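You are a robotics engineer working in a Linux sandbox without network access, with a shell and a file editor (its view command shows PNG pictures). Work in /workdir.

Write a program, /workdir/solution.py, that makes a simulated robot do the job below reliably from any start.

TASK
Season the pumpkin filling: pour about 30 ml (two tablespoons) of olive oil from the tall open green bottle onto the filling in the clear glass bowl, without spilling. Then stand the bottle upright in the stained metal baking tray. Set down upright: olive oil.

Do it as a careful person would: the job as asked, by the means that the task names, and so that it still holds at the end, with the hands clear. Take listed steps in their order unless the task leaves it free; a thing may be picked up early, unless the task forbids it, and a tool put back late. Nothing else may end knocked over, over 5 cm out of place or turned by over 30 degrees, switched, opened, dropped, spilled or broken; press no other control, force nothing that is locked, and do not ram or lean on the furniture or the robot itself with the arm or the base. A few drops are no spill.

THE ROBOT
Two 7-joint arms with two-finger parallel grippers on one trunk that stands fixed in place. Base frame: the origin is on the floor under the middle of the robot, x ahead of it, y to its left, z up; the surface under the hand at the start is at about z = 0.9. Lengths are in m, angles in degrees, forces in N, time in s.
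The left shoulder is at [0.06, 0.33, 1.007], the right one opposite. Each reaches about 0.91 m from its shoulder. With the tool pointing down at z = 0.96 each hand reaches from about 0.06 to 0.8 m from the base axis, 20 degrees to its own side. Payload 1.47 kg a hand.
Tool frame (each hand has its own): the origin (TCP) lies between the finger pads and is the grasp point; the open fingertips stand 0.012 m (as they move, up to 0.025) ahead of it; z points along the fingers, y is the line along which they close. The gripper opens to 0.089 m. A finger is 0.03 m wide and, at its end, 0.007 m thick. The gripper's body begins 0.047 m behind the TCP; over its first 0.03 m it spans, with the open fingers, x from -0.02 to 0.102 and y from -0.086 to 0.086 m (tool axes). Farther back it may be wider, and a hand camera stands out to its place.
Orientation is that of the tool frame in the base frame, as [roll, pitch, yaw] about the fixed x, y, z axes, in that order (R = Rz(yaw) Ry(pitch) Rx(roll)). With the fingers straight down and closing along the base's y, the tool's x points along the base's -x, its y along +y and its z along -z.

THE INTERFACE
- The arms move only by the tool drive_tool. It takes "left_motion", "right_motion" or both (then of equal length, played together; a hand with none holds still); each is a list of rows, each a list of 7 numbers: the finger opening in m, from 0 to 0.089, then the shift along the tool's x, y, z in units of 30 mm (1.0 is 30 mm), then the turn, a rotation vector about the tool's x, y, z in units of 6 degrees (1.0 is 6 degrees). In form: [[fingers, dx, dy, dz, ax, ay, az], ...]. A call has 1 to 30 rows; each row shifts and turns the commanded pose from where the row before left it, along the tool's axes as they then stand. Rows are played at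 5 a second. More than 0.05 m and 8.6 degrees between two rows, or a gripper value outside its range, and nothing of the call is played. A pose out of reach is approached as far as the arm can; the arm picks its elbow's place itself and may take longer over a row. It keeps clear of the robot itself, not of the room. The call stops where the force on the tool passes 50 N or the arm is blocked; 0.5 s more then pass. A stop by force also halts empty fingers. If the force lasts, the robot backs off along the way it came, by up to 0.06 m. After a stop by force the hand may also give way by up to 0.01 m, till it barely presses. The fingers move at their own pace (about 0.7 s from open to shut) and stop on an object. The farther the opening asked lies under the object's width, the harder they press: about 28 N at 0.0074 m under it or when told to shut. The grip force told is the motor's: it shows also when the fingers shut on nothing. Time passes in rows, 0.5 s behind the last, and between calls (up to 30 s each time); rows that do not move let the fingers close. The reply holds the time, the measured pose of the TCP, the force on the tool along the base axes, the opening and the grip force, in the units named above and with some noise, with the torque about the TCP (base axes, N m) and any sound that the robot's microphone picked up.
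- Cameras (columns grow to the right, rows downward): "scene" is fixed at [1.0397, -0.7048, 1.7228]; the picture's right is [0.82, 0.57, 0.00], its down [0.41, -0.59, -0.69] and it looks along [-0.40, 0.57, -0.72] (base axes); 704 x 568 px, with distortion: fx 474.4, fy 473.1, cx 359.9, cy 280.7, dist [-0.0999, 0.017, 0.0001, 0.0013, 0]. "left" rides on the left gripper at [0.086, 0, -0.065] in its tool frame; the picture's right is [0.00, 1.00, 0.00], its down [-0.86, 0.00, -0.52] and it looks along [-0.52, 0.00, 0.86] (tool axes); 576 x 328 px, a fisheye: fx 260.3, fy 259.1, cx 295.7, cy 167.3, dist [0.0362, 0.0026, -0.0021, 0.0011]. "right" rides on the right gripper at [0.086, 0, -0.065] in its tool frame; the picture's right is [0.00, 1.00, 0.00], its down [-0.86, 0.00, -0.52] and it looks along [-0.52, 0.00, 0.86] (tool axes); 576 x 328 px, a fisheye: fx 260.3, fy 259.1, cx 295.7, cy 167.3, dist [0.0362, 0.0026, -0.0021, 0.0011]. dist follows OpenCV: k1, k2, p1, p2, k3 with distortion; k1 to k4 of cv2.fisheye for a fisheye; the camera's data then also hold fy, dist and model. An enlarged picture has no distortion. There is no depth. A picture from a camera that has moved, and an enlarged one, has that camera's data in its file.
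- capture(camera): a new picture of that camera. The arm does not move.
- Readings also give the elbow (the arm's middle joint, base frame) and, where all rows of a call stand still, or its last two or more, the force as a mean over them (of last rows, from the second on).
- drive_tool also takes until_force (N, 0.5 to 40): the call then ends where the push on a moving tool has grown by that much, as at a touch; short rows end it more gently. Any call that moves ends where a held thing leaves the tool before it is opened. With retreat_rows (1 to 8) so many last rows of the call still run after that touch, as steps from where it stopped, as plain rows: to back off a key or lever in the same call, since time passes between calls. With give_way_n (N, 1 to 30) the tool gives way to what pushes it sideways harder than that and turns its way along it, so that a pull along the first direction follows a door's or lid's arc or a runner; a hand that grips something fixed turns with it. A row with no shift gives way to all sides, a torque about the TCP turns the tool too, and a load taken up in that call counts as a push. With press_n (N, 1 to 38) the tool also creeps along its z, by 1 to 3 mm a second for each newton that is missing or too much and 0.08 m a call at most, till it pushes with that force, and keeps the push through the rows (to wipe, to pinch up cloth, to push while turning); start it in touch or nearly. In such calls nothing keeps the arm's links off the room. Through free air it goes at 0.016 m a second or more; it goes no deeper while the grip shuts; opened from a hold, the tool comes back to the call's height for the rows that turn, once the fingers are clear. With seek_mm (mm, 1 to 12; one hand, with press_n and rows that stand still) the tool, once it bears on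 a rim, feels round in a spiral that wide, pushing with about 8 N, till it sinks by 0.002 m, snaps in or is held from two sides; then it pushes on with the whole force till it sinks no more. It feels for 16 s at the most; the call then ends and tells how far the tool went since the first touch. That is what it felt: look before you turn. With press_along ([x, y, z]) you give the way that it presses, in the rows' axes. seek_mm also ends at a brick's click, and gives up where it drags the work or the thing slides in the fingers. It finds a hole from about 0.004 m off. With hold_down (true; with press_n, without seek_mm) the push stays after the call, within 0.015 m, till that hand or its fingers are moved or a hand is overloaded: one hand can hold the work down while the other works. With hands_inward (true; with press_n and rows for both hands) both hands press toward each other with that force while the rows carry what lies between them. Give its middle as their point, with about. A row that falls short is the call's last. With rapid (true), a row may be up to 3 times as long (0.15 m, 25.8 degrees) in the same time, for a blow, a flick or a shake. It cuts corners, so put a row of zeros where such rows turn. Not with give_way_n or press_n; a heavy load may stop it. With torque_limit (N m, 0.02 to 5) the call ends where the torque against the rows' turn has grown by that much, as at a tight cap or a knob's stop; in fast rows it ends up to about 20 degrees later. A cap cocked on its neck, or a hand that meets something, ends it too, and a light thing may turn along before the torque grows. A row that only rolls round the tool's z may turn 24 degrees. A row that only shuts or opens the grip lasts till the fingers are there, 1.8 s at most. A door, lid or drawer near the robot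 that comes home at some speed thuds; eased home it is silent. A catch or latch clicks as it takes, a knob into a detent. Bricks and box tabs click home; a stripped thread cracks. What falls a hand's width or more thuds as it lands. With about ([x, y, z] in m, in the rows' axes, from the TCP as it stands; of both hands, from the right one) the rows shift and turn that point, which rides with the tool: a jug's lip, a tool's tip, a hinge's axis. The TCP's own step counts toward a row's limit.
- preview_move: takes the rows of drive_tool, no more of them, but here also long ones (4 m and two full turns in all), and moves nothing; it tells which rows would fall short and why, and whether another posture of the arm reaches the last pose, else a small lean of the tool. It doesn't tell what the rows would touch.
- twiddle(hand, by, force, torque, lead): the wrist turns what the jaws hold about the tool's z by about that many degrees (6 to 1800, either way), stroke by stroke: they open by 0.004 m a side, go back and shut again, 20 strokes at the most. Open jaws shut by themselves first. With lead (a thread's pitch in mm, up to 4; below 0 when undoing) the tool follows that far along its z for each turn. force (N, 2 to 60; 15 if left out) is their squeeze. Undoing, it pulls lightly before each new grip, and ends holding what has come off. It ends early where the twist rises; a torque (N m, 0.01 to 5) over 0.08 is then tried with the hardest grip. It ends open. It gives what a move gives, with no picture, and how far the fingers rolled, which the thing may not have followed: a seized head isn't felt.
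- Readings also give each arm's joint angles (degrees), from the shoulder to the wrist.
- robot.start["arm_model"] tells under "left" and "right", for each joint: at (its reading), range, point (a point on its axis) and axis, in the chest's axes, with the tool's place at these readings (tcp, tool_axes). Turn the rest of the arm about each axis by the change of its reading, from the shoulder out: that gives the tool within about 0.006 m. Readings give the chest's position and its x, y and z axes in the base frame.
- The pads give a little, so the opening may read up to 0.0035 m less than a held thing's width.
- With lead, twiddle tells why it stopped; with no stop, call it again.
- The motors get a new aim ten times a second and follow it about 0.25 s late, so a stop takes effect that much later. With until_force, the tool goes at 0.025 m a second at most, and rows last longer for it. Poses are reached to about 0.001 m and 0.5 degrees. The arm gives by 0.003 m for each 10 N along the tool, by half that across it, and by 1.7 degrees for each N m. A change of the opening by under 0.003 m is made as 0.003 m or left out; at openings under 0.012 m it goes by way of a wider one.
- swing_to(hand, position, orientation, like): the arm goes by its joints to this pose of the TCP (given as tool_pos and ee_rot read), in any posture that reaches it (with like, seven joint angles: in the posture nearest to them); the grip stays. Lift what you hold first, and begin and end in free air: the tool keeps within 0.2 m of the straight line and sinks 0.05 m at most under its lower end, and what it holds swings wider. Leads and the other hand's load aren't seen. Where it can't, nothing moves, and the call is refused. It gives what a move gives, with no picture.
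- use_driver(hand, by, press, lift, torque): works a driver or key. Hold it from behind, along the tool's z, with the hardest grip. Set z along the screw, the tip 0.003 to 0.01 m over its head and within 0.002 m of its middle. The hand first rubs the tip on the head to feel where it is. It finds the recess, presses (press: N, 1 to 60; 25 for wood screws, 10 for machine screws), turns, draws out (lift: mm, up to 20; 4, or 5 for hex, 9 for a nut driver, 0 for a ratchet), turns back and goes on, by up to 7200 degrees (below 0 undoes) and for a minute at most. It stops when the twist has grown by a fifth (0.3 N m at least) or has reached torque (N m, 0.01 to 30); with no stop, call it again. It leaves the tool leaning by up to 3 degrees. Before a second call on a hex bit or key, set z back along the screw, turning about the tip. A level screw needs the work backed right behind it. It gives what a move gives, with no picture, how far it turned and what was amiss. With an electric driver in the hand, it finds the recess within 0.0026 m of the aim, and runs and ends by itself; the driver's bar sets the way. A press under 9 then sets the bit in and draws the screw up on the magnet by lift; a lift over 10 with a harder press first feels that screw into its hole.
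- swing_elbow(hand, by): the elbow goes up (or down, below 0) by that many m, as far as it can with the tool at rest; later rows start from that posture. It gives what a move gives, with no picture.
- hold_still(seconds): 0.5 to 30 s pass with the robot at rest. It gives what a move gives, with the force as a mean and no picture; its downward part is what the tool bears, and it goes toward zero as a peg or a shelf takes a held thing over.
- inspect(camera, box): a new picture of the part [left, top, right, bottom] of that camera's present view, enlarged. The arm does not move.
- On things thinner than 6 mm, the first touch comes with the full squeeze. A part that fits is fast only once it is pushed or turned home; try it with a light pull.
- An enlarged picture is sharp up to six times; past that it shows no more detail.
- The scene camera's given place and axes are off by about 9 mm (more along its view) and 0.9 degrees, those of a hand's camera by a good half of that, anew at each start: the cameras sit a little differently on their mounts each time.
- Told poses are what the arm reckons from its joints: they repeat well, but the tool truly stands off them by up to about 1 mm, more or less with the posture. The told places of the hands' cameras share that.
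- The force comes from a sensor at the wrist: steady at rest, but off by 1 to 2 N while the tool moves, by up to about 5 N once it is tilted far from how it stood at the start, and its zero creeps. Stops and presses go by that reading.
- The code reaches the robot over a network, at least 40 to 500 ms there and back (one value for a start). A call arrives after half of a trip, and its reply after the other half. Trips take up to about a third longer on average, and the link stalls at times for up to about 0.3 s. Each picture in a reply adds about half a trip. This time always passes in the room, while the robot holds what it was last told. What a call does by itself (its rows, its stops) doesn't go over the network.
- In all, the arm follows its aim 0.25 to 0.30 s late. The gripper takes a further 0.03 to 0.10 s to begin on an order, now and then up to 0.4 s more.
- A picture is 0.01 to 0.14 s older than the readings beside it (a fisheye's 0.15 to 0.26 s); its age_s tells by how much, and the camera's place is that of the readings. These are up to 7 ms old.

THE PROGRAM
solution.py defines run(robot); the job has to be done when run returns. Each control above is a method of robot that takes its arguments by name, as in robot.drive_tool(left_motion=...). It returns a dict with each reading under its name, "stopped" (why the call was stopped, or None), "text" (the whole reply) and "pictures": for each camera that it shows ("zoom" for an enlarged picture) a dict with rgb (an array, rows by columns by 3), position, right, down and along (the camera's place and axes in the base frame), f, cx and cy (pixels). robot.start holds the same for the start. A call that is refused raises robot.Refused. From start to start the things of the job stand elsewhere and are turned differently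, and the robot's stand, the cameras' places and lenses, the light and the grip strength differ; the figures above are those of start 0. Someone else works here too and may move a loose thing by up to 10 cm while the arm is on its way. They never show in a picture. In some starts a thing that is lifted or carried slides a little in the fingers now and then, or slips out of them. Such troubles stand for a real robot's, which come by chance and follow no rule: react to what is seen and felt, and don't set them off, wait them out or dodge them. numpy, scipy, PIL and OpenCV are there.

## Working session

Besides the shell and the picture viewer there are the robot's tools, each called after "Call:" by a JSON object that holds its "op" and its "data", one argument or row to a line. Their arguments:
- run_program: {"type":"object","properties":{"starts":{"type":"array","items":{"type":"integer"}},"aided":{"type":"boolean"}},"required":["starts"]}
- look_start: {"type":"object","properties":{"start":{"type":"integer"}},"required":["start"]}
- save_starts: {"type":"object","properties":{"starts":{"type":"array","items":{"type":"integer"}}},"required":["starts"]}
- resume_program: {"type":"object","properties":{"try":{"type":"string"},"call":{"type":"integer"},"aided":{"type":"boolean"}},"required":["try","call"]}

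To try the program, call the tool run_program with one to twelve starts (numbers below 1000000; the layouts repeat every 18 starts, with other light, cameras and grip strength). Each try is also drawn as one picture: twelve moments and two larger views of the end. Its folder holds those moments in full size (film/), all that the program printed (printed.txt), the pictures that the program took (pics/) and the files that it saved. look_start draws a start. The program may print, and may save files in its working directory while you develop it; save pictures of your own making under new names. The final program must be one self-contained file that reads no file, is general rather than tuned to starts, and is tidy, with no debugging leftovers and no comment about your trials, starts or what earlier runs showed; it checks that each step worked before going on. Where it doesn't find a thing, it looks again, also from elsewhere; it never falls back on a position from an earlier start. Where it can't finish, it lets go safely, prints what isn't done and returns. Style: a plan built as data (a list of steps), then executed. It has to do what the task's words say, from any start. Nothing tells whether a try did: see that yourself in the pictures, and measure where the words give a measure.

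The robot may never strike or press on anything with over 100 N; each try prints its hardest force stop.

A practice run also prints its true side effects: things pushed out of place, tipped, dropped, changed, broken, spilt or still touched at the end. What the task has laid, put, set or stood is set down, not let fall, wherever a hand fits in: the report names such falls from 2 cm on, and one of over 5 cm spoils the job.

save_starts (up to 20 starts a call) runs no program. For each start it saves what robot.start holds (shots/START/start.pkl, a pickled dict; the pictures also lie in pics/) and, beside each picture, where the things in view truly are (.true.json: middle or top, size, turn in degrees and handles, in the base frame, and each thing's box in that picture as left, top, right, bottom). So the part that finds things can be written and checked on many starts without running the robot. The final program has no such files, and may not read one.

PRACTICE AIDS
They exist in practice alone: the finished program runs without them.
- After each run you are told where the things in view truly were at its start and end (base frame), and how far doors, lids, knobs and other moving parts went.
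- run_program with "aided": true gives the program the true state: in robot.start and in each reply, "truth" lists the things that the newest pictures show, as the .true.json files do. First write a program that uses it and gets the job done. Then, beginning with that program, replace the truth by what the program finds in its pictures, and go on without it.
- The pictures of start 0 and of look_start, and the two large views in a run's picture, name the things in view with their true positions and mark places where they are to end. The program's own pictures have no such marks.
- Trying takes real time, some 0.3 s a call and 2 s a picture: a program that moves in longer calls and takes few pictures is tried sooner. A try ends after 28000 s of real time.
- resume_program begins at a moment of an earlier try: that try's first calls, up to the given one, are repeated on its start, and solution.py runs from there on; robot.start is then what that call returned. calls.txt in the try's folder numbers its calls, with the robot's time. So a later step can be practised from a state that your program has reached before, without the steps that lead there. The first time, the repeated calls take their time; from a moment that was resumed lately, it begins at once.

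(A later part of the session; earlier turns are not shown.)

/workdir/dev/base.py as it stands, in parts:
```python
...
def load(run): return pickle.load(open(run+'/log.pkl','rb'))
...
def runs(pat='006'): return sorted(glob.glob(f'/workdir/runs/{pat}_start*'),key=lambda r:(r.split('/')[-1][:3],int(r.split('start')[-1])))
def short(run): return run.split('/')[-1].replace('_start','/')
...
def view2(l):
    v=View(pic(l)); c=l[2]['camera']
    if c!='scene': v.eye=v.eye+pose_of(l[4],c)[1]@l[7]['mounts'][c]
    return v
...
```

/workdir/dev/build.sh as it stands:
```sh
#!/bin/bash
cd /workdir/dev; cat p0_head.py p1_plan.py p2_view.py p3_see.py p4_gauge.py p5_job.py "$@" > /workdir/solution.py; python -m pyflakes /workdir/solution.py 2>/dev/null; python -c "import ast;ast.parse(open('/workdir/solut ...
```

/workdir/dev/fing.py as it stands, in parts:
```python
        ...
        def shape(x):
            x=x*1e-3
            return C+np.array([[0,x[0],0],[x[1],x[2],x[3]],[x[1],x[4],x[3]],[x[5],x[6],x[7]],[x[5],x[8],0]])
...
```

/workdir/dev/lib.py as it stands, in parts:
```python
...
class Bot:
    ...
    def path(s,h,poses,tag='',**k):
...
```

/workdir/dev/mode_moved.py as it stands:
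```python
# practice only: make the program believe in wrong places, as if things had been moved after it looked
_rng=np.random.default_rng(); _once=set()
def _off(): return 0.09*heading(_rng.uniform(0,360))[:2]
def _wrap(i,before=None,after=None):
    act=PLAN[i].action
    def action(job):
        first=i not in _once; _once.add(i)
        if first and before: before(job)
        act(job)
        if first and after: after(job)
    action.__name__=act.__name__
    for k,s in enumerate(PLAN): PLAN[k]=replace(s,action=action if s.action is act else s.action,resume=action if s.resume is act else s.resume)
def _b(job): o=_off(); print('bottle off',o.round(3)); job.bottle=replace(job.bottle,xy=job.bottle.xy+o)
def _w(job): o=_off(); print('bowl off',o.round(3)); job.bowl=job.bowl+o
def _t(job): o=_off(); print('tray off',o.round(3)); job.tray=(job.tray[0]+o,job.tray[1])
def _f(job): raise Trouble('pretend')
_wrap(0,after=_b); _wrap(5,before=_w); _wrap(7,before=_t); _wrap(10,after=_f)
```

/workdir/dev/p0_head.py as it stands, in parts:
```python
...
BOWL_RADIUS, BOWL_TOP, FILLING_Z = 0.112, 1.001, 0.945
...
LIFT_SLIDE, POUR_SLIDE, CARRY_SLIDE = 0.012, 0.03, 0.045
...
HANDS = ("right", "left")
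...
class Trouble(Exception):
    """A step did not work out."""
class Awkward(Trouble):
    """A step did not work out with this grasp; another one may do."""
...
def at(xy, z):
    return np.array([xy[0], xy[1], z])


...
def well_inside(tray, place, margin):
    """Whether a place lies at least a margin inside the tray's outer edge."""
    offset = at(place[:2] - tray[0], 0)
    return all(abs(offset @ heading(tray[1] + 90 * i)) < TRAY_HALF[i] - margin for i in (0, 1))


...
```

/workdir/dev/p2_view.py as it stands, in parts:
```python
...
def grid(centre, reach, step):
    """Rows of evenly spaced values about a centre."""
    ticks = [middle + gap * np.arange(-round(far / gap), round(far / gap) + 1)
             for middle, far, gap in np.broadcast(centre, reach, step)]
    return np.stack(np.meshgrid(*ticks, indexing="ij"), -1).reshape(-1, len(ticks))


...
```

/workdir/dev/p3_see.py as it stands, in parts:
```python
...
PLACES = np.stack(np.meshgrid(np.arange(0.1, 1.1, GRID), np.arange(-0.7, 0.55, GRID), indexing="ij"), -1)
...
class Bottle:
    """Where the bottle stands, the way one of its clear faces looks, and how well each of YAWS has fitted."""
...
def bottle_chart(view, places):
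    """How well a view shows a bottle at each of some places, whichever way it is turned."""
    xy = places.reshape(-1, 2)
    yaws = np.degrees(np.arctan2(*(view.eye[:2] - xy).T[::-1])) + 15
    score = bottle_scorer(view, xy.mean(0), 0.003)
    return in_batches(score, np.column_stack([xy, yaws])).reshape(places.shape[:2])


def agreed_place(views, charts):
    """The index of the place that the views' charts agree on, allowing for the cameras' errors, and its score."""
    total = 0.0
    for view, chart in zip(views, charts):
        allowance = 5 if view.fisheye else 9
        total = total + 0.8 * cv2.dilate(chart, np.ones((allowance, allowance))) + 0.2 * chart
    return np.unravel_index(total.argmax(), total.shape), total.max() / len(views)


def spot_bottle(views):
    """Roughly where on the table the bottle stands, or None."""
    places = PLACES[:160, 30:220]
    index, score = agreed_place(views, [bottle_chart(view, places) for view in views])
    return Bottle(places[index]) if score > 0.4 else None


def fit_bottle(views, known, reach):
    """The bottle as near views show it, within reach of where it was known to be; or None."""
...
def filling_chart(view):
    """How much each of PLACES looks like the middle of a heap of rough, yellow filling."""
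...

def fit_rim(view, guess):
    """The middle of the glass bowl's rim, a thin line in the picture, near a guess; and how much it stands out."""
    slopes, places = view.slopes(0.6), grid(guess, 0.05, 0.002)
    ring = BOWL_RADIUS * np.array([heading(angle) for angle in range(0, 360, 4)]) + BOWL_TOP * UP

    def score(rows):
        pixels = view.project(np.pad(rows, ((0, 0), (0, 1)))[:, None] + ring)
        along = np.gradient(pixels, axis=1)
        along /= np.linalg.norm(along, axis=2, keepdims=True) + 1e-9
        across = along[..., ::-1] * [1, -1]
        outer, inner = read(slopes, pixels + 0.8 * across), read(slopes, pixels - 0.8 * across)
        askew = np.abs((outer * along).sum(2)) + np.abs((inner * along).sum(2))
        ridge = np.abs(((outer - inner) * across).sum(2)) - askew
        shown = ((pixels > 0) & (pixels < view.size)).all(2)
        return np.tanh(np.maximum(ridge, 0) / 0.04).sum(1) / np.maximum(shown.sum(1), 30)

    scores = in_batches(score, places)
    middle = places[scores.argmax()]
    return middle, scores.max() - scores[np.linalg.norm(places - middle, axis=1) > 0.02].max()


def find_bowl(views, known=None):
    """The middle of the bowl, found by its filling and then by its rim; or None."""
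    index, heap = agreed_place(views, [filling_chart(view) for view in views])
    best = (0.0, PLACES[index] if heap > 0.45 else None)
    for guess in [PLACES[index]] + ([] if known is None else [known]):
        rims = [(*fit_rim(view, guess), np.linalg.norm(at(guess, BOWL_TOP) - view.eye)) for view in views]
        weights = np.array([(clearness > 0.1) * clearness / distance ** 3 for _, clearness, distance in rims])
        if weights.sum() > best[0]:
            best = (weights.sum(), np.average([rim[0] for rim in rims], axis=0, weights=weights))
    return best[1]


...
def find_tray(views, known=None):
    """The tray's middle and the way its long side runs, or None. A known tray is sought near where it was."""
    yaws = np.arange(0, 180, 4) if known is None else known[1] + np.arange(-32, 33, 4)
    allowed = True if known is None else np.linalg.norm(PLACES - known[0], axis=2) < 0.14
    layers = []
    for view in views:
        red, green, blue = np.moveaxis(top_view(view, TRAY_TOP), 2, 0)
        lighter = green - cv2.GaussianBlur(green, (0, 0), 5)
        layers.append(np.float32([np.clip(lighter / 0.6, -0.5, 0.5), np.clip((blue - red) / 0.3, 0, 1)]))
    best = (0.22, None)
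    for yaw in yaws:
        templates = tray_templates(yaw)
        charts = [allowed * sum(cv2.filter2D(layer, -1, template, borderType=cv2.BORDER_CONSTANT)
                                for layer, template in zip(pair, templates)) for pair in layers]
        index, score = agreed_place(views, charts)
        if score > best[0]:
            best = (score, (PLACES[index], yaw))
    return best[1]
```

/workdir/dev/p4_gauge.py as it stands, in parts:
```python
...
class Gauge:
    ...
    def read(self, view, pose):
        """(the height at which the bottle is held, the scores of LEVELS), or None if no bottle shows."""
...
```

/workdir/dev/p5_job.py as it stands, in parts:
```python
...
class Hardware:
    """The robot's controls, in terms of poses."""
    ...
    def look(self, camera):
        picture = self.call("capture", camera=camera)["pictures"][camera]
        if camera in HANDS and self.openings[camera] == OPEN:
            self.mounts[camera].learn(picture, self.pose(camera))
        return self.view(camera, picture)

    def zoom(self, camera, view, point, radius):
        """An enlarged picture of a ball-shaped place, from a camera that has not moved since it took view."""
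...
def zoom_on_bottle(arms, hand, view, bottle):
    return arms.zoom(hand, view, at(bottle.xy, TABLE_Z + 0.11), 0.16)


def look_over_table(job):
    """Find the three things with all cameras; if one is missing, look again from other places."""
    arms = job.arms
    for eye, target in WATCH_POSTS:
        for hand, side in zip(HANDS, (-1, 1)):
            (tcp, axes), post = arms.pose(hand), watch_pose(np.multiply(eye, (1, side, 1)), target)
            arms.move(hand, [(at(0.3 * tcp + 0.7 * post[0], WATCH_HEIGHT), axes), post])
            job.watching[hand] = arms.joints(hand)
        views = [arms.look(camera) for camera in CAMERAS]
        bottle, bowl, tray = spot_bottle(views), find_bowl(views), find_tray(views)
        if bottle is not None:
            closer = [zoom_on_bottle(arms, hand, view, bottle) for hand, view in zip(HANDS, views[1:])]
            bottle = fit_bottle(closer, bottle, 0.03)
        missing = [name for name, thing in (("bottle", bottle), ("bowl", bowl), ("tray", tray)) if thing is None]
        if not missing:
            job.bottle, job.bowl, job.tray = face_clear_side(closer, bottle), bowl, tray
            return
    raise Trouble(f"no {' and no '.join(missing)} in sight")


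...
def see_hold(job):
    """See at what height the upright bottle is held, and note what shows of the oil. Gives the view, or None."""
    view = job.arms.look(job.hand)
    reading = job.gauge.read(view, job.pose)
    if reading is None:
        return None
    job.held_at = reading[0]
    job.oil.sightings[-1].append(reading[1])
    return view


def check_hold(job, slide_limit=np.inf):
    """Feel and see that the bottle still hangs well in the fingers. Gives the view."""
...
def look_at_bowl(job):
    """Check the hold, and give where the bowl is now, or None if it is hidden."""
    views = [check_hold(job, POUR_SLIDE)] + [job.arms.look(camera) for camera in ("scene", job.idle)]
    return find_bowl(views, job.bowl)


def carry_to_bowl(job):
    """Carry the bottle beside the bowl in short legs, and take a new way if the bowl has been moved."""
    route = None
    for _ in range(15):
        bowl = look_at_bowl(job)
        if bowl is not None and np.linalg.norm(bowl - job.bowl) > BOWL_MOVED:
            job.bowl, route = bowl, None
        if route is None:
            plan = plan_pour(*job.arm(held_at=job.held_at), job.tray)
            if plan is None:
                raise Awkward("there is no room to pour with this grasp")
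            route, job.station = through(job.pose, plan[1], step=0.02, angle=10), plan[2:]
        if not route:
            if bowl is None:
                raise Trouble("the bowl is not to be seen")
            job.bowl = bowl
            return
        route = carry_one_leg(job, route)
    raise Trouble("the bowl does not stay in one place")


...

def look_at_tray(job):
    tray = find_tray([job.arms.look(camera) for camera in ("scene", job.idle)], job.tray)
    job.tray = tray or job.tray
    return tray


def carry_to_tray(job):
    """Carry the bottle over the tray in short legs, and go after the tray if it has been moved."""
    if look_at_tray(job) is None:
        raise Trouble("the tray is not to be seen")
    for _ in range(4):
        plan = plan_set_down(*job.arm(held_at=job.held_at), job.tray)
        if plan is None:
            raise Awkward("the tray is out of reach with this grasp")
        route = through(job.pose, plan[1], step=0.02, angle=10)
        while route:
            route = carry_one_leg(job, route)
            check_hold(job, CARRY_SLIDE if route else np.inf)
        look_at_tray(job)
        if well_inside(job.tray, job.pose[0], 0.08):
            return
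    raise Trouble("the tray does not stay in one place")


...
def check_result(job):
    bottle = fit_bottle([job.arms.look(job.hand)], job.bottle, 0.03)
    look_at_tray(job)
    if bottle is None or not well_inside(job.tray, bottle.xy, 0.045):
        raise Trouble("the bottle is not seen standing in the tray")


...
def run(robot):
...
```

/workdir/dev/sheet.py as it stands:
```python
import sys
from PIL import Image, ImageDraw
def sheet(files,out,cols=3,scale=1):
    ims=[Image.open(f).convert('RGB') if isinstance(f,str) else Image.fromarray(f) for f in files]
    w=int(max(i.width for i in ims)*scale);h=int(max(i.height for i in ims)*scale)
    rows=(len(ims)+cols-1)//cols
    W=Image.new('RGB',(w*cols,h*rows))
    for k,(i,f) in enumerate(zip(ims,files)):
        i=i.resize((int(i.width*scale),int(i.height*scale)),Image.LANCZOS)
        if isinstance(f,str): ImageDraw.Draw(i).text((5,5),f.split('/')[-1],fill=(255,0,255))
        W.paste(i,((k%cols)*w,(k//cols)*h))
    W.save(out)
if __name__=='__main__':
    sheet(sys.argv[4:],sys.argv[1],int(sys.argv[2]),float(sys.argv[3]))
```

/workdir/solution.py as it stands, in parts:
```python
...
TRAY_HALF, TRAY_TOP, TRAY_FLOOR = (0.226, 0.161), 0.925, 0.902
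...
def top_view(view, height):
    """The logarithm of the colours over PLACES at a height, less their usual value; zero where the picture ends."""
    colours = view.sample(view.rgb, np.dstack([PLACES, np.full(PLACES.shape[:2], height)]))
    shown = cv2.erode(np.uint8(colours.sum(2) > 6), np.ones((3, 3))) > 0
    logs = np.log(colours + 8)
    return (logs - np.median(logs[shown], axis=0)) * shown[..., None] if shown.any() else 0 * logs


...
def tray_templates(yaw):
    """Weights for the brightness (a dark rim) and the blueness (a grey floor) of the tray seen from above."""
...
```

```bash
cd /workdir/dev; python - <<'E'
def sub(f,a,b):
    s=open(f).read(); assert s.count(a)==1,(f,a,s.count(a)); open(f,'w').write(s.replace(a,b))
sub('p3_see.py','''    """Roughly where on the table the bottle stands, or None."""
    places = PLACES[:160, 30:220]
    index, score = agreed_place(views, [bottle_chart(view, places) for view in views])
    return Bottle(places[index]) if score > 0.4 else None
''','''    """Where on the table the views come nearest to showing the bottle."""
    places = PLACES[:160, 30:220]
    return Bottle(places[agreed_place(views, [bottle_chart(view, places) for view in views])[0]])
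''')
sub('p3_see.py','''def fit_rim(view, guess):''','''def spot_filling(views):
    """Where on the table the views come nearest to showing the filling."""
    return PLACES[agreed_place(views, [filling_chart(view) for view in views])[0]]


def fit_rim(view, guess):''')
sub('p3_see.py','grid(guess, 0.05, 0.002)','grid(guess, 0.06, 0.002)')
sub('p3_see.py','''def find_bowl(views, known=None):
    """The middle of the bowl, found by its filling and then by its rim; or None."""
    index, heap = agreed_place(views, [filling_chart(view) for view in views])
    best = (0.0, PLACES[index] if heap > 0.45 else None)
    for guess in [PLACES[index]] + ([] if known is None else [known]):
''','''def fit_bowl(views, guesses):
    """The middle of the bowl whose rim shows best near one of the guesses; or None."""
    best = (0.0, None)
    for guess in guesses:
''')
sub('p3_see.py','(clearness > 0.1) *','(clearness > 0.15) *')
sub('p5_job.py','''def look_over_table(job):''','''def zoom_on_bowl(arms, hand, view, bowl):
    return arms.zoom(hand, view, at(bowl, BOWL_TOP - 0.02), 0.22)


def look_over_table(job):''')
sub('p5_job.py','''        bottle, bowl, tray = spot_bottle(views), find_bowl(views), find_tray(views)
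        if bottle is not None:
            closer = [zoom_on_bottle(arms, hand, view, bottle) for hand, view in zip(HANDS, views[1:])]
            bottle = fit_bottle(closer, bottle, 0.03)
''','''        rough, heap, tray = spot_bottle(views), spot_filling(views), find_tray(views)
        closer = [zoom_on_bottle(arms, hand, view, rough) for hand, view in zip(HANDS, views[1:])]
        bottle = fit_bottle(closer, rough, 0.03)
        bowl = fit_bowl([zoom_on_bowl(arms, hand, view, heap) for hand, view in zip(HANDS, views[1:])], [heap])
''')
sub('p5_job.py','''    views = [check_hold(job, POUR_SLIDE)] + [job.arms.look(camera) for camera in ("scene", job.idle)]
    return find_bowl(views, job.bowl)
''','''    own, scene, other = check_hold(job, POUR_SLIDE), job.arms.look("scene"), job.arms.look(job.idle)
    closer = zoom_on_bowl(job.arms, job.idle, other, job.bowl)
    return fit_bowl([own, scene, closer], [spot_filling([own, scene, other]), job.bowl])
''')
sub('p5_job.py','raise Trouble("the bowl is not to be seen")','raise Awkward("the bowl is not to be seen")')
sub('p5_job.py','''    if look_at_tray(job) is None:
        raise Trouble("the tray is not to be seen")
''','''    look_at_tray(job)
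''')
sub('p5_job.py','''def look_at_tray(job):
''','''def look_at_tray(job):
    """Note and give where the tray is now, or give None if it is hidden."""
''')
sub('p5_job.py','''    bottle = fit_bottle([job.arms.look(job.hand)], job.bottle, 0.03)
    look_at_tray(job)
    if bottle is None or not well_inside(job.tray, bottle.xy, 0.045):
''','''    view = job.arms.look(job.hand)
    bottle, tray = fit_bottle([view], job.bottle, 0.03), look_at_tray(job) or find_tray([view], job.tray)
    if bottle is None or tray is None or not well_inside(tray, bottle.xy, 0.045):
''')
E
cat > mode_blind.py <<'E'
# practice only: as if the scene camera were covered
_look=Hardware.look
def _blind(self,camera):
    v=_look(self,camera)
    if camera=='scene': v.rgb=cv2.GaussianBlur(v.rgb,(0,0),80)
    return v
Hardware.look=_blind
E
awk 'length>120' p[0-5]_*.py; ./build.sh aid2.py mode_blind.py mode_moved.py
```

```text
1412 /workdir/solution.py
```

Call:
{"op": "run_program", "data": {
  "starts": [135,111,57,62,104,113],
  "aided": true
}}

```text
start 135: the program crashed; ended at 28 s after 13 calls; force stops 0; side effects: none; picture: runs/019_start135/film.png
truly, at the start (base frame, m): olive oil bottle middle [0.472, -0.309, 1.044], turned -104.0 degrees; glass mixing bowl middle [0.703, 0.052, 0.951], turned -90.0 degrees; baking tray top [0.689, -0.31, 0.902], turned -89.0 degrees; lid middle [0.4, -0.35, 0.91], turned -90.0 degrees
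truly, at the end (base frame, m): olive oil bottle middle [0.472, -0.309, 1.044], turned -104.0 degrees; glass mixing bowl middle [0.703, 0.052, 0.951], turned -90.0 degrees; baking tray top [0.689, -0.31, 0.902], turned -89.0 degrees; lid middle [0.4, -0.35, 0.91], turned -90.0 degrees
bottle off [-0.022  0.087]
Could not line up with the bottle: the bottle is not seen where it was.
t 28.3 right
Traceback (most recent call last):
  File "solution.py", line 1338, in run
    step.action(job)
    ~~~~~~~~~~~^^^^^
  File "solution.py", line 1037, in line_up
    bottle, here = look_at_bottle(job), job.pose
                   ~~~~~~~~~~~~~~^^^^^
  File "solution.py", line 1029, in look_at_bottle
    raise Awkward("the bottle is not seen where it was")
<run_path>.Awkward: the bottle is not seen where it was

During handling of the above exception, another exception occurred:

Traceback (most recent call last):
  File "solution.py", line 1385, in run
    try: _run(robot)
         ~~~~^^^^^^^
  File "solution.py", line 1347, in run
    index = [other.action for other in PLAN].index(step.resume)
ValueError: <function look_over_table at 0x7f40d4f9f060> is not in list

start 111: the program crashed; ended at 27 s after 13 calls; force stops 0; side effects: none; picture: runs/019_start111/film.png
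truly, at the start (base frame, m): olive oil bottle middle [0.325, -0.011, 1.044], turned -122.0 degrees; glass mixing bowl middle [0.703, 0.052, 0.951], turned -90.0 degrees; baking tray top [0.689, -0.31, 0.902], turned -89.0 degrees; lid middle [0.4, -0.35, 0.91], turned -90.0 degrees
truly, at the end (base frame, m): olive oil bottle middle [0.325, -0.011, 1.044], turned -122.0 degrees; glass mixing bowl middle [0.703, 0.052, 0.951], turned -90.0 degrees; baking tray top [0.689, -0.31, 0.902], turned -89.0 degrees; lid middle [0.4, -0.35, 0.91], turned -90.0 degrees
bottle off [-0.068  0.059]
Could not line up with the bottle: the bottle is not seen where it was.
t 26.9 left
Traceback (most recent call last):
  File "solution.py", line 1338, in run
    step.action(job)
    ~~~~~~~~~~~^^^^^
  File "solution.py", line 1037, in line_up
    bottle, here = look_at_bottle(job), job.pose
                   ~~~~~~~~~~~~~~^^^^^
  File "solution.py", line 1029, in look_at_bottle
    raise Awkward("the bottle is not seen where it was")
<run_path>.Awkward: the bottle is not seen where it was

During handling of the above exception, another exception occurred:

Traceback (most recent call last):
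  File "solution.py", line 1385, in run
    try: _run(robot)
         ~~~~^^^^^^^
  File "solution.py", line 1347, in run
    index = [other.action for other in PLAN].index(step.resume)
ValueError: <function look_over_table at 0x7f074cc3b060> is not in list

start 57: the program crashed; ended at 27 s after 13 calls; force stops 0; side effects: none; picture: runs/019_start57/film.png
truly, at the start (base frame, m): olive oil bottle middle [0.325, -0.011, 1.044], turned -122.0 degrees; glass mixing bowl middle [0.703, 0.052, 0.951], turned -90.0 degrees; baking tray top [0.689, -0.31, 0.902], turned -89.0 degrees; lid middle [0.4, -0.35, 0.91], turned -90.0 degrees
truly, at the end (base frame, m): olive oil bottle middle [0.325, -0.011, 1.044], turned -122.0 degrees; glass mixing bowl middle [0.703, 0.052, 0.951], turned -90.0 degrees; baking tray top [0.689, -0.31, 0.902], turned -89.0 degrees; lid middle [0.4, -0.35, 0.91], turned -90.0 degrees
bottle off [ 0.052 -0.074]
Could not line up with the bottle: the bottle is not seen where it was.
t 27.0 left
Traceback (most recent call last):
  File "solution.py", line 1338, in run
    step.action(job)
    ~~~~~~~~~~~^^^^^
  File "solution.py", line 1037, in line_up
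    bottle, here = look_at_bottle(job), job.pose
                   ~~~~~~~~~~~~~~^^^^^
  File "solution.py", line 1029, in look_at_bottle
    raise Awkward("the bottle is not seen where it was")
<run_path>.Awkward: the bottle is not seen where it was

During handling of the above exception, another exception occurred:

Traceback (most recent call last):
  File "solution.py", line 1385, in run
    try: _run(robot)
         ~~~~^^^^^^^
  File "solution.py", line 1347, in run
    index = [other.action for other in PLAN].index(step.resume)
ValueError: <function look_over_table at 0x7fa93c547060> is not in list

start 62: the program crashed; ended at 26 s after 16 calls; force stops 0; side effects: none; picture: runs/019_start62/film.png
truly, at the start (base frame, m): olive oil bottle middle [0.495, 0.026, 1.044], turned 66.0 degrees; glass mixing bowl middle [0.683, 0.105, 0.951], turned -3.0 degrees; baking tray top [0.739, -0.26, 0.902], turned -89.0 degrees; pumpkin filling middle [0.683, 0.101, 0.932]
truly, at the end (base frame, m): olive oil bottle middle [0.495, 0.026, 1.044], turned 66.0 degrees; glass mixing bowl middle [0.683, 0.105, 0.951], turned -3.0 degrees; baking tray top [0.739, -0.26, 0.902], turned -89.0 degrees; lid middle [0.45, -0.3, 0.91], turned -90.0 degrees
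bottle off [-0.07   0.057]
Could not line up with the bottle: the bottle is not seen where it was.
t 26.2 right
Traceback (most recent call last):
  File "solution.py", line 1338, in run
    step.action(job)
    ~~~~~~~~~~~^^^^^
  File "solution.py", line 1037, in line_up
    bottle, here = look_at_bottle(job), job.pose
                   ~~~~~~~~~~~~~~^^^^^
  File "solution.py", line 1029, in look_at_bottle
    raise Awkward("the bottle is not seen where it was")
<run_path>.Awkward: the bottle is not seen where it was

During handling of the above exception, another exception occurred:

Traceback (most recent call last):
  File "solution.py", line 1385, in run
    try: _run(robot)
         ~~~~^^^^^^^
  File "solution.py", line 1347, in run
    index = [other.action for other in PLAN].index(step.resume)
ValueError: <function look_over_table at 0x7f63aac9f060> is not in list

start 104: the program crashed; ended at 32 s after 18 calls; force stops 0; side effects: none; picture: runs/019_start104/film.png
truly, at the start (base frame, m): olive oil bottle middle [0.466, 0.033, 1.044], turned -145.0 degrees; glass mixing bowl middle [0.702, 0.102, 0.951], turned -90.0 degrees; baking tray top [0.696, -0.298, 0.902], turned 95.0 degrees; lid middle [0.4, -0.3, 0.91], turned -90.0 degrees
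truly, at the end (base frame, m): olive oil bottle middle [0.466, 0.033, 1.044], turned -145.0 degrees; glass mixing bowl middle [0.702, 0.102, 0.951], turned -90.0 degrees; baking tray top [0.696, -0.298, 0.902], turned 95.0 degrees; lid middle [0.4, -0.3, 0.91], turned -90.0 degrees
bottle off [0.043 0.079]
Could not line up with the bottle: the bottle is not seen where it was.
t 31.5 right
Traceback (most recent call last):
  File "solution.py", line 1338, in run
    step.action(job)
    ~~~~~~~~~~~^^^^^
  File "solution.py", line 1037, in line_up
    bottle, here = look_at_bottle(job), job.pose
                   ~~~~~~~~~~~~~~^^^^^
  File "solution.py", line 1029, in look_at_bottle
    raise Awkward("the bottle is not seen where it was")
<run_path>.Awkward: the bottle is not seen where it was

During handling of the above exception, another exception occurred:

Traceback (most recent call last):
  File "solution.py", line 1385, in run
    try: _run(robot)
         ~~~~^^^^^^^
  File "solution.py", line 1347, in run
    index = [other.action for other in PLAN].index(step.resume)
ValueError: <function look_over_table at 0x7f1d2153b060> is not in list

start 113: the program crashed; ended at 28 s after 14 calls; force stops 0; side effects: none; picture: runs/019_start113/film.png
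truly, at the start (base frame, m): olive oil bottle middle [0.496, 0.082, 1.044], turned -114.0 degrees; glass mixing bowl middle [0.703, 0.102, 0.951], turned -90.0 degrees; baking tray top [0.689, -0.26, 0.902], turned -89.0 degrees; lid middle [0.4, -0.3, 0.91], turned -90.0 degrees
truly, at the end (base frame, m): olive oil bottle middle [0.496, 0.082, 1.044], turned -114.0 degrees; glass mixing bowl middle [0.703, 0.102, 0.951], turned -90.0 degrees; baking tray top [0.689, -0.26, 0.902], turned -89.0 degrees; lid middle [0.4, -0.3, 0.91], turned -90.0 degrees
bottle off [-0.089  0.016]
Could not line up with the bottle: the bottle is not seen where it was.
t 28.0 right
Traceback (most recent call last):
  File "solution.py", line 1338, in run
    step.action(job)
    ~~~~~~~~~~~^^^^^
  File "solution.py", line 1037, in line_up
    bottle, here = look_at_bottle(job), job.pose
                   ~~~~~~~~~~~~~~^^^^^
  File "solution.py", line 1029, in look_at_bottle
    raise Awkward("the bottle is not seen where it was")
<run_path>.Awkward: the bottle is not seen where it was

During handling of the above exception, another exception occurred:

Traceback (most recent call last):
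  File "solution.py", line 1385, in run
    try: _run(robot)
         ~~~~^^^^^^^
  File "solution.py", line 1347, in run
    index = [other.action for other in PLAN].index(step.resume)
ValueError: <function look_over_table at 0x7f29eed9f060> is not in list
```

```bash
cd /workdir/dev; sed -i 's/^    action.__name__=act.__name__$/    action.__name__=act.__name__; globals()[act.__name__]=action/' mode_moved.py; sed -i 's/^    for k,s in enumerate(PLAN): PLAN/    for k,s in enumerate(PLAN): PLAN/' mode_moved.py; python - <<'E'
s=open('mode_moved.py').read()
s=s.replace("globals()[act.__name__]=action","i==0 and globals().__setitem__(act.__name__,action)")
open('mode_moved.py','w').write(s)
E
./build.sh aid2.py mode_blind.py mode_moved.py; python -c "
import runpy; g=runpy.run_path('/workdir/solution.py'); print([s.action for s in g['PLAN']].index(g['look_over_table']))"
```

```text
1412 /workdir/solution.py
0
```

Call:
{"op": "run_program", "data": {
  "starts": [135,111,57,62,104,113],
  "aided": true
}}

```text
start 135: the program ran to its end; ended at 165 s after 109 calls; force stops 0; side effects: none; picture: runs/020_start135/film.png
truly, at the start (base frame, m): olive oil bottle middle [0.472, -0.309, 1.044], turned -104.0 degrees; glass mixing bowl middle [0.703, 0.052, 0.951], turned -90.0 degrees; baking tray top [0.689, -0.31, 0.902], turned -89.0 degrees; lid middle [0.4, -0.35, 0.91], turned -90.0 degrees
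truly, at the end (base frame, m): olive oil bottle middle [0.614, -0.369, 1.046], turned -143.0 degrees; glass mixing bowl middle [0.703, 0.052, 0.951], turned -90.0 degrees; baking tray top [0.689, -0.31, 0.902], turned -89.0 degrees; lid middle [0.4, -0.35, 0.91], turned -90.0 degrees
bottle off [ 0.038 -0.082]
Could not line up with the bottle: the bottle is not seen where it was.
bowl off [0.084 0.033]
L 141.0 m 0.55 n 5 held 130
L 133.5 m 0.57 n 1 held 130
Tipped to 88.3 degrees: 22 ml poured so far.
L 131.0 m 0.75 n 1 held 130
Tipped to 87.7 degrees: 30 ml poured so far.
tray off [-0.059 -0.068]
Could not see that the bottle stands in the tray: pretend.
Done: about 30 ml poured, and the bottle stands in the tray.
t 158.4 right

start 111: the program ran to its end; ended at 162 s after 105 calls; force stops 0; side effects: none; picture: runs/020_start111/film.png
truly, at the start (base frame, m): olive oil bottle middle [0.325, -0.011, 1.044], turned -122.0 degrees; glass mixing bowl middle [0.703, 0.052, 0.951], turned -90.0 degrees; baking tray top [0.689, -0.31, 0.902], turned -89.0 degrees; lid middle [0.4, -0.35, 0.91], turned -90.0 degrees
truly, at the end (base frame, m): olive oil bottle middle [0.667, -0.264, 1.046], turned -62.0 degrees; glass mixing bowl middle [0.703, 0.052, 0.951], turned -90.0 degrees; baking tray top [0.689, -0.31, 0.902], turned -89.0 degrees; lid middle [0.4, -0.35, 0.91], turned -90.0 degrees
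bottle off [ 0.082 -0.037]
Could not line up with the bottle: the bottle is not seen where it was.
bowl off [0.084 0.032]
L 179.8 m 0.89 n 4 held 125
L 174.5 m 0.54 n 1 held 125
Tipped to 85.1 degrees: 16 ml poured so far.
L 169.0 m 0.68 n 1 held 125
Tipped to 85.1 degrees: 32 ml poured so far.
tray off [-0.087 -0.022]
Could not see that the bottle stands in the tray: pretend.
Done: about 32 ml poured, and the bottle stands in the tray.
t 155.6 left

start 57: the program ran to its end; ended at 160 s after 105 calls; force stops 0; side effects: none; picture: runs/020_start57/film.png
truly, at the start (base frame, m): olive oil bottle middle [0.325, -0.011, 1.044], turned -122.0 degrees; glass mixing bowl middle [0.703, 0.052, 0.951], turned -90.0 degrees; baking tray top [0.689, -0.31, 0.902], turned -89.0 degrees; lid middle [0.4, -0.35, 0.91], turned -90.0 degrees
truly, at the end (base frame, m): olive oil bottle middle [0.666, -0.314, 1.046], turned -61.0 degrees; glass mixing bowl middle [0.703, 0.052, 0.951], turned -90.0 degrees; baking tray top [0.689, -0.31, 0.902], turned -89.0 degrees; lid middle [0.4, -0.35, 0.91], turned -90.0 degrees
bottle off [0.09  0.003]
Could not line up with the bottle: the bottle is not seen where it was.
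bowl off [-0.032  0.084]
L 180.8 m 0.86 n 4 held 126
L 172.5 m 0.78 n 1 held 136
Tipped to 85.1 degrees: 25 ml poured so far.
L 170.5 m 1.06 n 1 held 141
Tipped to 84.2 degrees: 30 ml poured so far.
tray off [-0.053  0.073]
Could not see that the bottle stands in the tray: pretend.
Done: about 30 ml poured, and the bottle stands in the tray.
t 152.8 left

start 62: the program ran to its end; ended at 130 s after 97 calls; force stops 0; side effects: none; picture: runs/020_start62/film.png
truly, at the start (base frame, m): olive oil bottle middle [0.495, 0.026, 1.044], turned 66.0 degrees; glass mixing bowl middle [0.683, 0.105, 0.951], turned -3.0 degrees; baking tray top [0.739, -0.26, 0.902], turned -89.0 degrees; pumpkin filling middle [0.683, 0.101, 0.932]
truly, at the end (base frame, m): olive oil bottle middle [0.679, -0.344, 1.046], turned 45.0 degrees; glass mixing bowl middle [0.683, 0.105, 0.951], turned -3.0 degrees; baking tray top [0.739, -0.26, 0.902], turned -89.0 degrees; lid middle [0.45, -0.3, 0.91], turned -90.0 degrees
bottle off [-0.069 -0.058]
Could not line up with the bottle: the bottle is not seen where it was.
bowl off [0.013 0.089]
L 139.3 m 0.62 n 3 held 124
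L 130.8 m 0.41 n 1 held 124
Tipped to 88.5 degrees: 25 ml poured so far.
L 128.3 m 0.59 n 1 held 124
Tipped to 87.5 degrees: 33 ml poured so far.
tray off [-0.051 -0.074]
Could not see that the bottle stands in the tray: pretend.
Done: about 33 ml poured, and the bottle stands in the tray.
t 124.6 right

start 104: the program ran to its end; ended at 137 s after 103 calls; force stops 0; side effects: none; picture: runs/020_start104/film.png
truly, at the start (base frame, m): olive oil bottle middle [0.466, 0.033, 1.044], turned -145.0 degrees; glass mixing bowl middle [0.702, 0.102, 0.951], turned -90.0 degrees; baking tray top [0.696, -0.298, 0.902], turned 95.0 degrees; lid middle [0.4, -0.3, 0.91], turned -90.0 degrees
truly, at the end (base frame, m): olive oil bottle middle [0.602, -0.251, 1.046], turned 174.0 degrees; glass mixing bowl middle [0.702, 0.102, 0.951], turned -90.0 degrees; baking tray top [0.696, -0.298, 0.902], turned 95.0 degrees; lid middle [0.4, -0.3, 0.91], turned -90.0 degrees
truly, parts that move: pasta machine thickness dial turns from 0 (shut) to 150 (open) degrees: 90 at the start, 90 to 90 on the way, 90 at the end; pasta machine crank turns from 0 (shut) to 360 (open) degrees: 0 at the start, 0 to 0 on the way, 0 at the end; pasta machine geared roller turns from 0 (shut) to 360 (open) degrees: 0 at the start, 0 to 0 on the way, 0 at the end
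bottle off [-0.032  0.084]
Could not line up with the bottle: the bottle is not seen where it was.
bowl off [-0.048  0.076]
L 159.5 m 0.77 n 4 held 125
L 152.8 m 0.77 n 1 held 125
Tipped to 86.8 degrees: 20 ml poured so far.
L 149.8 m 0.80 n 1 held 125
Tipped to 86.4 degrees: 29 ml poured so far.
tray off [-0.079  0.042]
Could not see that the bottle stands in the tray: pretend.
Done: about 29 ml poured, and the bottle stands in the tray.
t 132.2 right

start 113: the program ran to its end; ended at 215 s after 147 calls; force stops 0; side effects: none; picture: runs/020_start113/film.png
truly, at the start (base frame, m): olive oil bottle middle [0.496, 0.082, 1.044], turned -114.0 degrees; glass mixing bowl middle [0.703, 0.102, 0.951], turned -90.0 degrees; baking tray top [0.689, -0.26, 0.902], turned -89.0 degrees; lid middle [0.4, -0.3, 0.91], turned -90.0 degrees
truly, at the end (base frame, m): olive oil bottle middle [0.685, -0.263, 1.046], turned -112.0 degrees; glass mixing bowl middle [0.703, 0.102, 0.951], turned -90.0 degrees; baking tray top [0.689, -0.26, 0.902], turned -89.0 degrees; lid middle [0.4, -0.3, 0.91], turned -90.0 degrees
bottle off [-0.085 -0.031]
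Could not line up with the bottle: the bottle is not seen where it was.
Could not lift the bottle: the bottle has slipped from the grip.
Could not lift the bottle: the bottle has slid 41 mm down in the fingers.
Could not lift the bottle: the bottle has slid 23 mm down in the fingers.
bowl off [-0.011 -0.089]
L 138.5 m 0.50 n 5 held 129
L 130.3 m 0.47 n 1 held 134
Tipped to 88.5 degrees: 25 ml poured so far.
L 127.0 m 0.34 n 1 held 137
Tipped to 87.7 degrees: 34 ml poured so far.
tray off [-0.084  0.032]
Could not see that the bottle stands in the tray: pretend.
Done: about 34 ml poured, and the bottle stands in the tray.
t 208.2 right
```

```bash
cd /workdir/dev; cp good_v2.py ../solution.py; cat > m16.py <<'E'
exec(open('base.py').read())
from multiprocessing import Pool
def charts(view,yaws):
    red, green, blue = np.moveaxis(top_view(view, TRAY_TOP), 2, 0)
    lighter = green - cv2.GaussianBlur(green, (0, 0), 5)
    pair=np.float32([np.clip(lighter / 0.6, -0.5, 0.5), np.clip((blue - red) / 0.3, 0, 1)])
    return np.max([sum(cv2.filter2D(layer, -1, t, borderType=cv2.BORDER_CONSTANT) for layer, t in zip(pair, tray_templates(y))) for y in yaws],0)
def work(run):
    if not os.path.exists(run+'/log.pkl'): return []
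    L=load(run); out=[]
    for i,l in enumerate(L):
        if l[0]=='capture' and l[1] and l[1][0] in('carry_to_tray','check_result','action') and l[2]['camera']=='scene' and L[i+1][0]=='capture' and l[7]['poured']>25 and L[i+2][0]!='inspect':
            T=l[5]['baking tray']; d=np.linalg.norm(PLACES-T['top'][:2],axis=2)
            for j in (i,i+1):
                c=charts(view2(L[j]),T['yaw']+np.arange(-32,33,8)); k=np.where(d<0.22,c,-1).argmax()
                out.append((short(run),j,L[j][2]['camera'],c[d<0.05].max(),c[(d>0.06)&(d<0.22)].max(),d.flat[k]))
    return out
with Pool(2) as P: R=sum(P.map(work,runs('01[1267]')+runs('020')),[])
for name,S in (('scene',[r for r in R if r[2]=='scene' and r[0][:3]!='020']),('hand',[r for r in R if r[2]!='scene'])):
    E=np.array([r[3:] for r in S]); print(name,len(E),'true pct',np.percentile(E[:,0],[0,5,10,25,50,90]).round(2),'false pct',np.percentile(E[:,1],[50,90,99,100]).round(2))
    print('  wrong argmax',[(r[0],r[1],round(float(max(r[3:5])),2),round(float(r[5]),3)) for r in S if r[5]>0.045])
print([(r[0],r[1],round(float(r[3]),2),round(float(r[4]),2)) for r in R if r[0][:3]=='020' and r[2]!='scene'])
E
time python m16.py
```

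```text
multiprocessing.pool.RemoteTraceback: 
"""
Traceback (most recent call last):
  File "/workdir/dev/m16.py", line 12, in work
    if l[0]=='capture' and l[1] and l[1][0] in('carry_to_tray','check_result','action') and l[2]['camera']=='scene' and L[i+1][0]=='capture' and l[7]['poured']>25 and L[i+2][0]!='inspect':
                                                                                                                                                                       ~^^^^^
IndexError: list index out of range
"""

The above exception was the direct cause of the following exception:

Traceback (most recent call last):
  File "/workdir/dev/m16.py", line 18, in <module>
    with Pool(2) as P: R=sum(P.map(work,runs('01[1267]')+runs('020')),[])
                             ~~~~~^^^^^^^^^^^^^^^^^^^^^^^^^^^^^^^^^^^
IndexError: list index out of range

real	0m13.955s
user	0m22.453s
sys	0m2.007s
```

```bash
cd /workdir/dev; sed -i "s/L\[i+2\]\[0\]!='inspect'/L[min(i+2,len(L)-1)][0]!='inspect'/" m16.py; time python m16.py
```

```text
scene 103 true pct [0.04 0.29 0.34 0.42 0.49 0.57] false pct [0.31 0.36 0.52 0.58]
  wrong argmax [('012/114', 65, 0.58, 0.055), ('012/114', 76, 0.48, 0.055), ('012/114', 85, 0.52, 0.055), ('016/154', 60, 0.6, 0.045), ('016/154', 77, 0.32, 0.045), ('016/154', 86, 0.48, 0.045), ('016/333', 129, 0.33, 0.066), ('017/135', 83, 0.14, 0.098), ('017/135', 106, 0.14, 0.087), ('017/135', 114, 0.14, 0.076), ('017/135', 123, 0.14, 0.081), ('017/333', 74, 0.29, 0.056)]
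hand 122 true pct [0.26 0.29 0.32 0.37 0.43 0.48] false pct [0.28 0.33 0.36 0.39]
  wrong argmax []
[('020/57', 69, 0.55, 0.33), ('020/57', 83, 0.37, 0.22), ('020/57', 92, 0.42, 0.27), ('020/62', 62, 0.26, 0.2), ('020/62', 76, 0.4, 0.3), ('020/62', 85, 0.41, 0.27), ('020/104', 72, 0.32, 0.21), ('020/104', 80, 0.37, 0.29), ('020/104', 89, 0.42, 0.25), ('020/111', 69, 0.57, 0.33), ('020/111', 83, 0.43, 0.28), ('020/111', 92, 0.47, 0.28), ('020/113', 109, 0.29, 0.23), ('020/113', 120, 0.45, 0.3), ('020/113', 125, 0.43, 0.28), ('020/113', 134, 0.45, 0.28), ('020/135', 77, 0.3, 0.22), ('020/135', 88, 0.46, 0.3), ('020/135', 97, 0.46, 0.28)]
real	0m12.898s
user	0m21.804s
sys	0m1.172s
```

```bash
cd /workdir/dev; python - <<'E'
def sub(f,a,b):
    s=open(f).read(); assert s.count(a)==1,(f,a,s.count(a)); open(f,'w').write(s.replace(a,b))
sub('p3_see.py','''allowing for the cameras' errors, and its score."""
    total = 0.0
    for view, chart in zip(views, charts):
        allowance = 5 if view.fisheye else 9
        total = total + 0.8 * cv2.dilate(chart, np.ones((allowance, allowance))) + 0.2 * chart
    return np.unravel_index(total.argmax(), total.shape), total.max() / len(views)
''','''allowing for the cameras' errors, and its scores."""
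    lenient = np.dstack([0.8 * cv2.dilate(chart, np.ones((5, 5) if view.fisheye else (9, 9))) + 0.2 * chart
                         for view, chart in zip(views, charts)])
    index = np.unravel_index(lenient.sum(2).argmax(), lenient.shape[:2])
    return index, lenient[index]
''')
sub('p3_see.py','''    best = (0.22, None)
''','''    best = (0.0, None)
''')
sub('p3_see.py','''        index, score = agreed_place(views, charts)
        if score > best[0]:
            best = (score, (PLACES[index], yaw))
''','''        index, scores = agreed_place(views, charts)
        if scores.max() > 0.22 and scores.sum() > best[0]:
            best = (scores.sum(), (PLACES[index], yaw))
''')
E
awk 'length>120' p[0-5]_*.py; cat > m17.py <<'E'
exec(open('base.py').read())
from multiprocessing import Pool
def work(run):
    if not os.path.exists(run+'/log.pkl'): return ''
    L=load(run); out=short(run)+' tray'; ob=' bowl'
    for i,l in enumerate(L[:-1]):
        if l[0]=='capture' and l[2]['camera']=='scene' and L[i+1][0]=='capture' and l[7]['poured']>27 and L[min(i+2,len(L)-1)][0]!='inspect' and L[min(i+2,len(L)-1)][0]!='capture':
            vs=[view2(l),view2(L[i+1])]; t=np.array(l[5]['baking tray']['top'])[:2]
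            if run.split('/')[-1][:3]=='020': vs[0].rgb=cv2.GaussianBlur(vs[0].rgb,(0,0),80)
            r=find_tray(vs,l[7]['tray']); out+=' None' if r is None else ' %.0f'%(1000*np.linalg.norm(r[0]-t))
        if 'tip_bottle' in l[1] and 'tip_bottle' not in L[i-1][1]: ob+=' %.0f'%(1000*np.linalg.norm(l[7]['bowl']-l[5]['glass mixing bowl']['centre'][:2]))
    return out+ob
with Pool(2) as P:
    for o in P.imap(work,runs(sys.argv[1])): print(o)
E
python m17.py 020; python m17.py 017; ./build.sh
```

```text
020/57 tray 25 19 24 bowl 3 4
020/62 tray 5 4 1 bowl 9 9
020/104 tray 19 24 28 bowl 7 7
020/111 tray 20 20 20 bowl 4 4
020/113 tray 13 4 4 4 bowl 2 1
020/135 tray 27 33 33 bowl 1 0
017/135 tray 27 33 31 31 bowl 1 1
017/161 tray 22 27 10 bowl 2 3
017/303 tray 10 13 13 bowl 4 2
017/333 tray 20 20 20 bowl 36 4
1353 /workdir/solution.py
```

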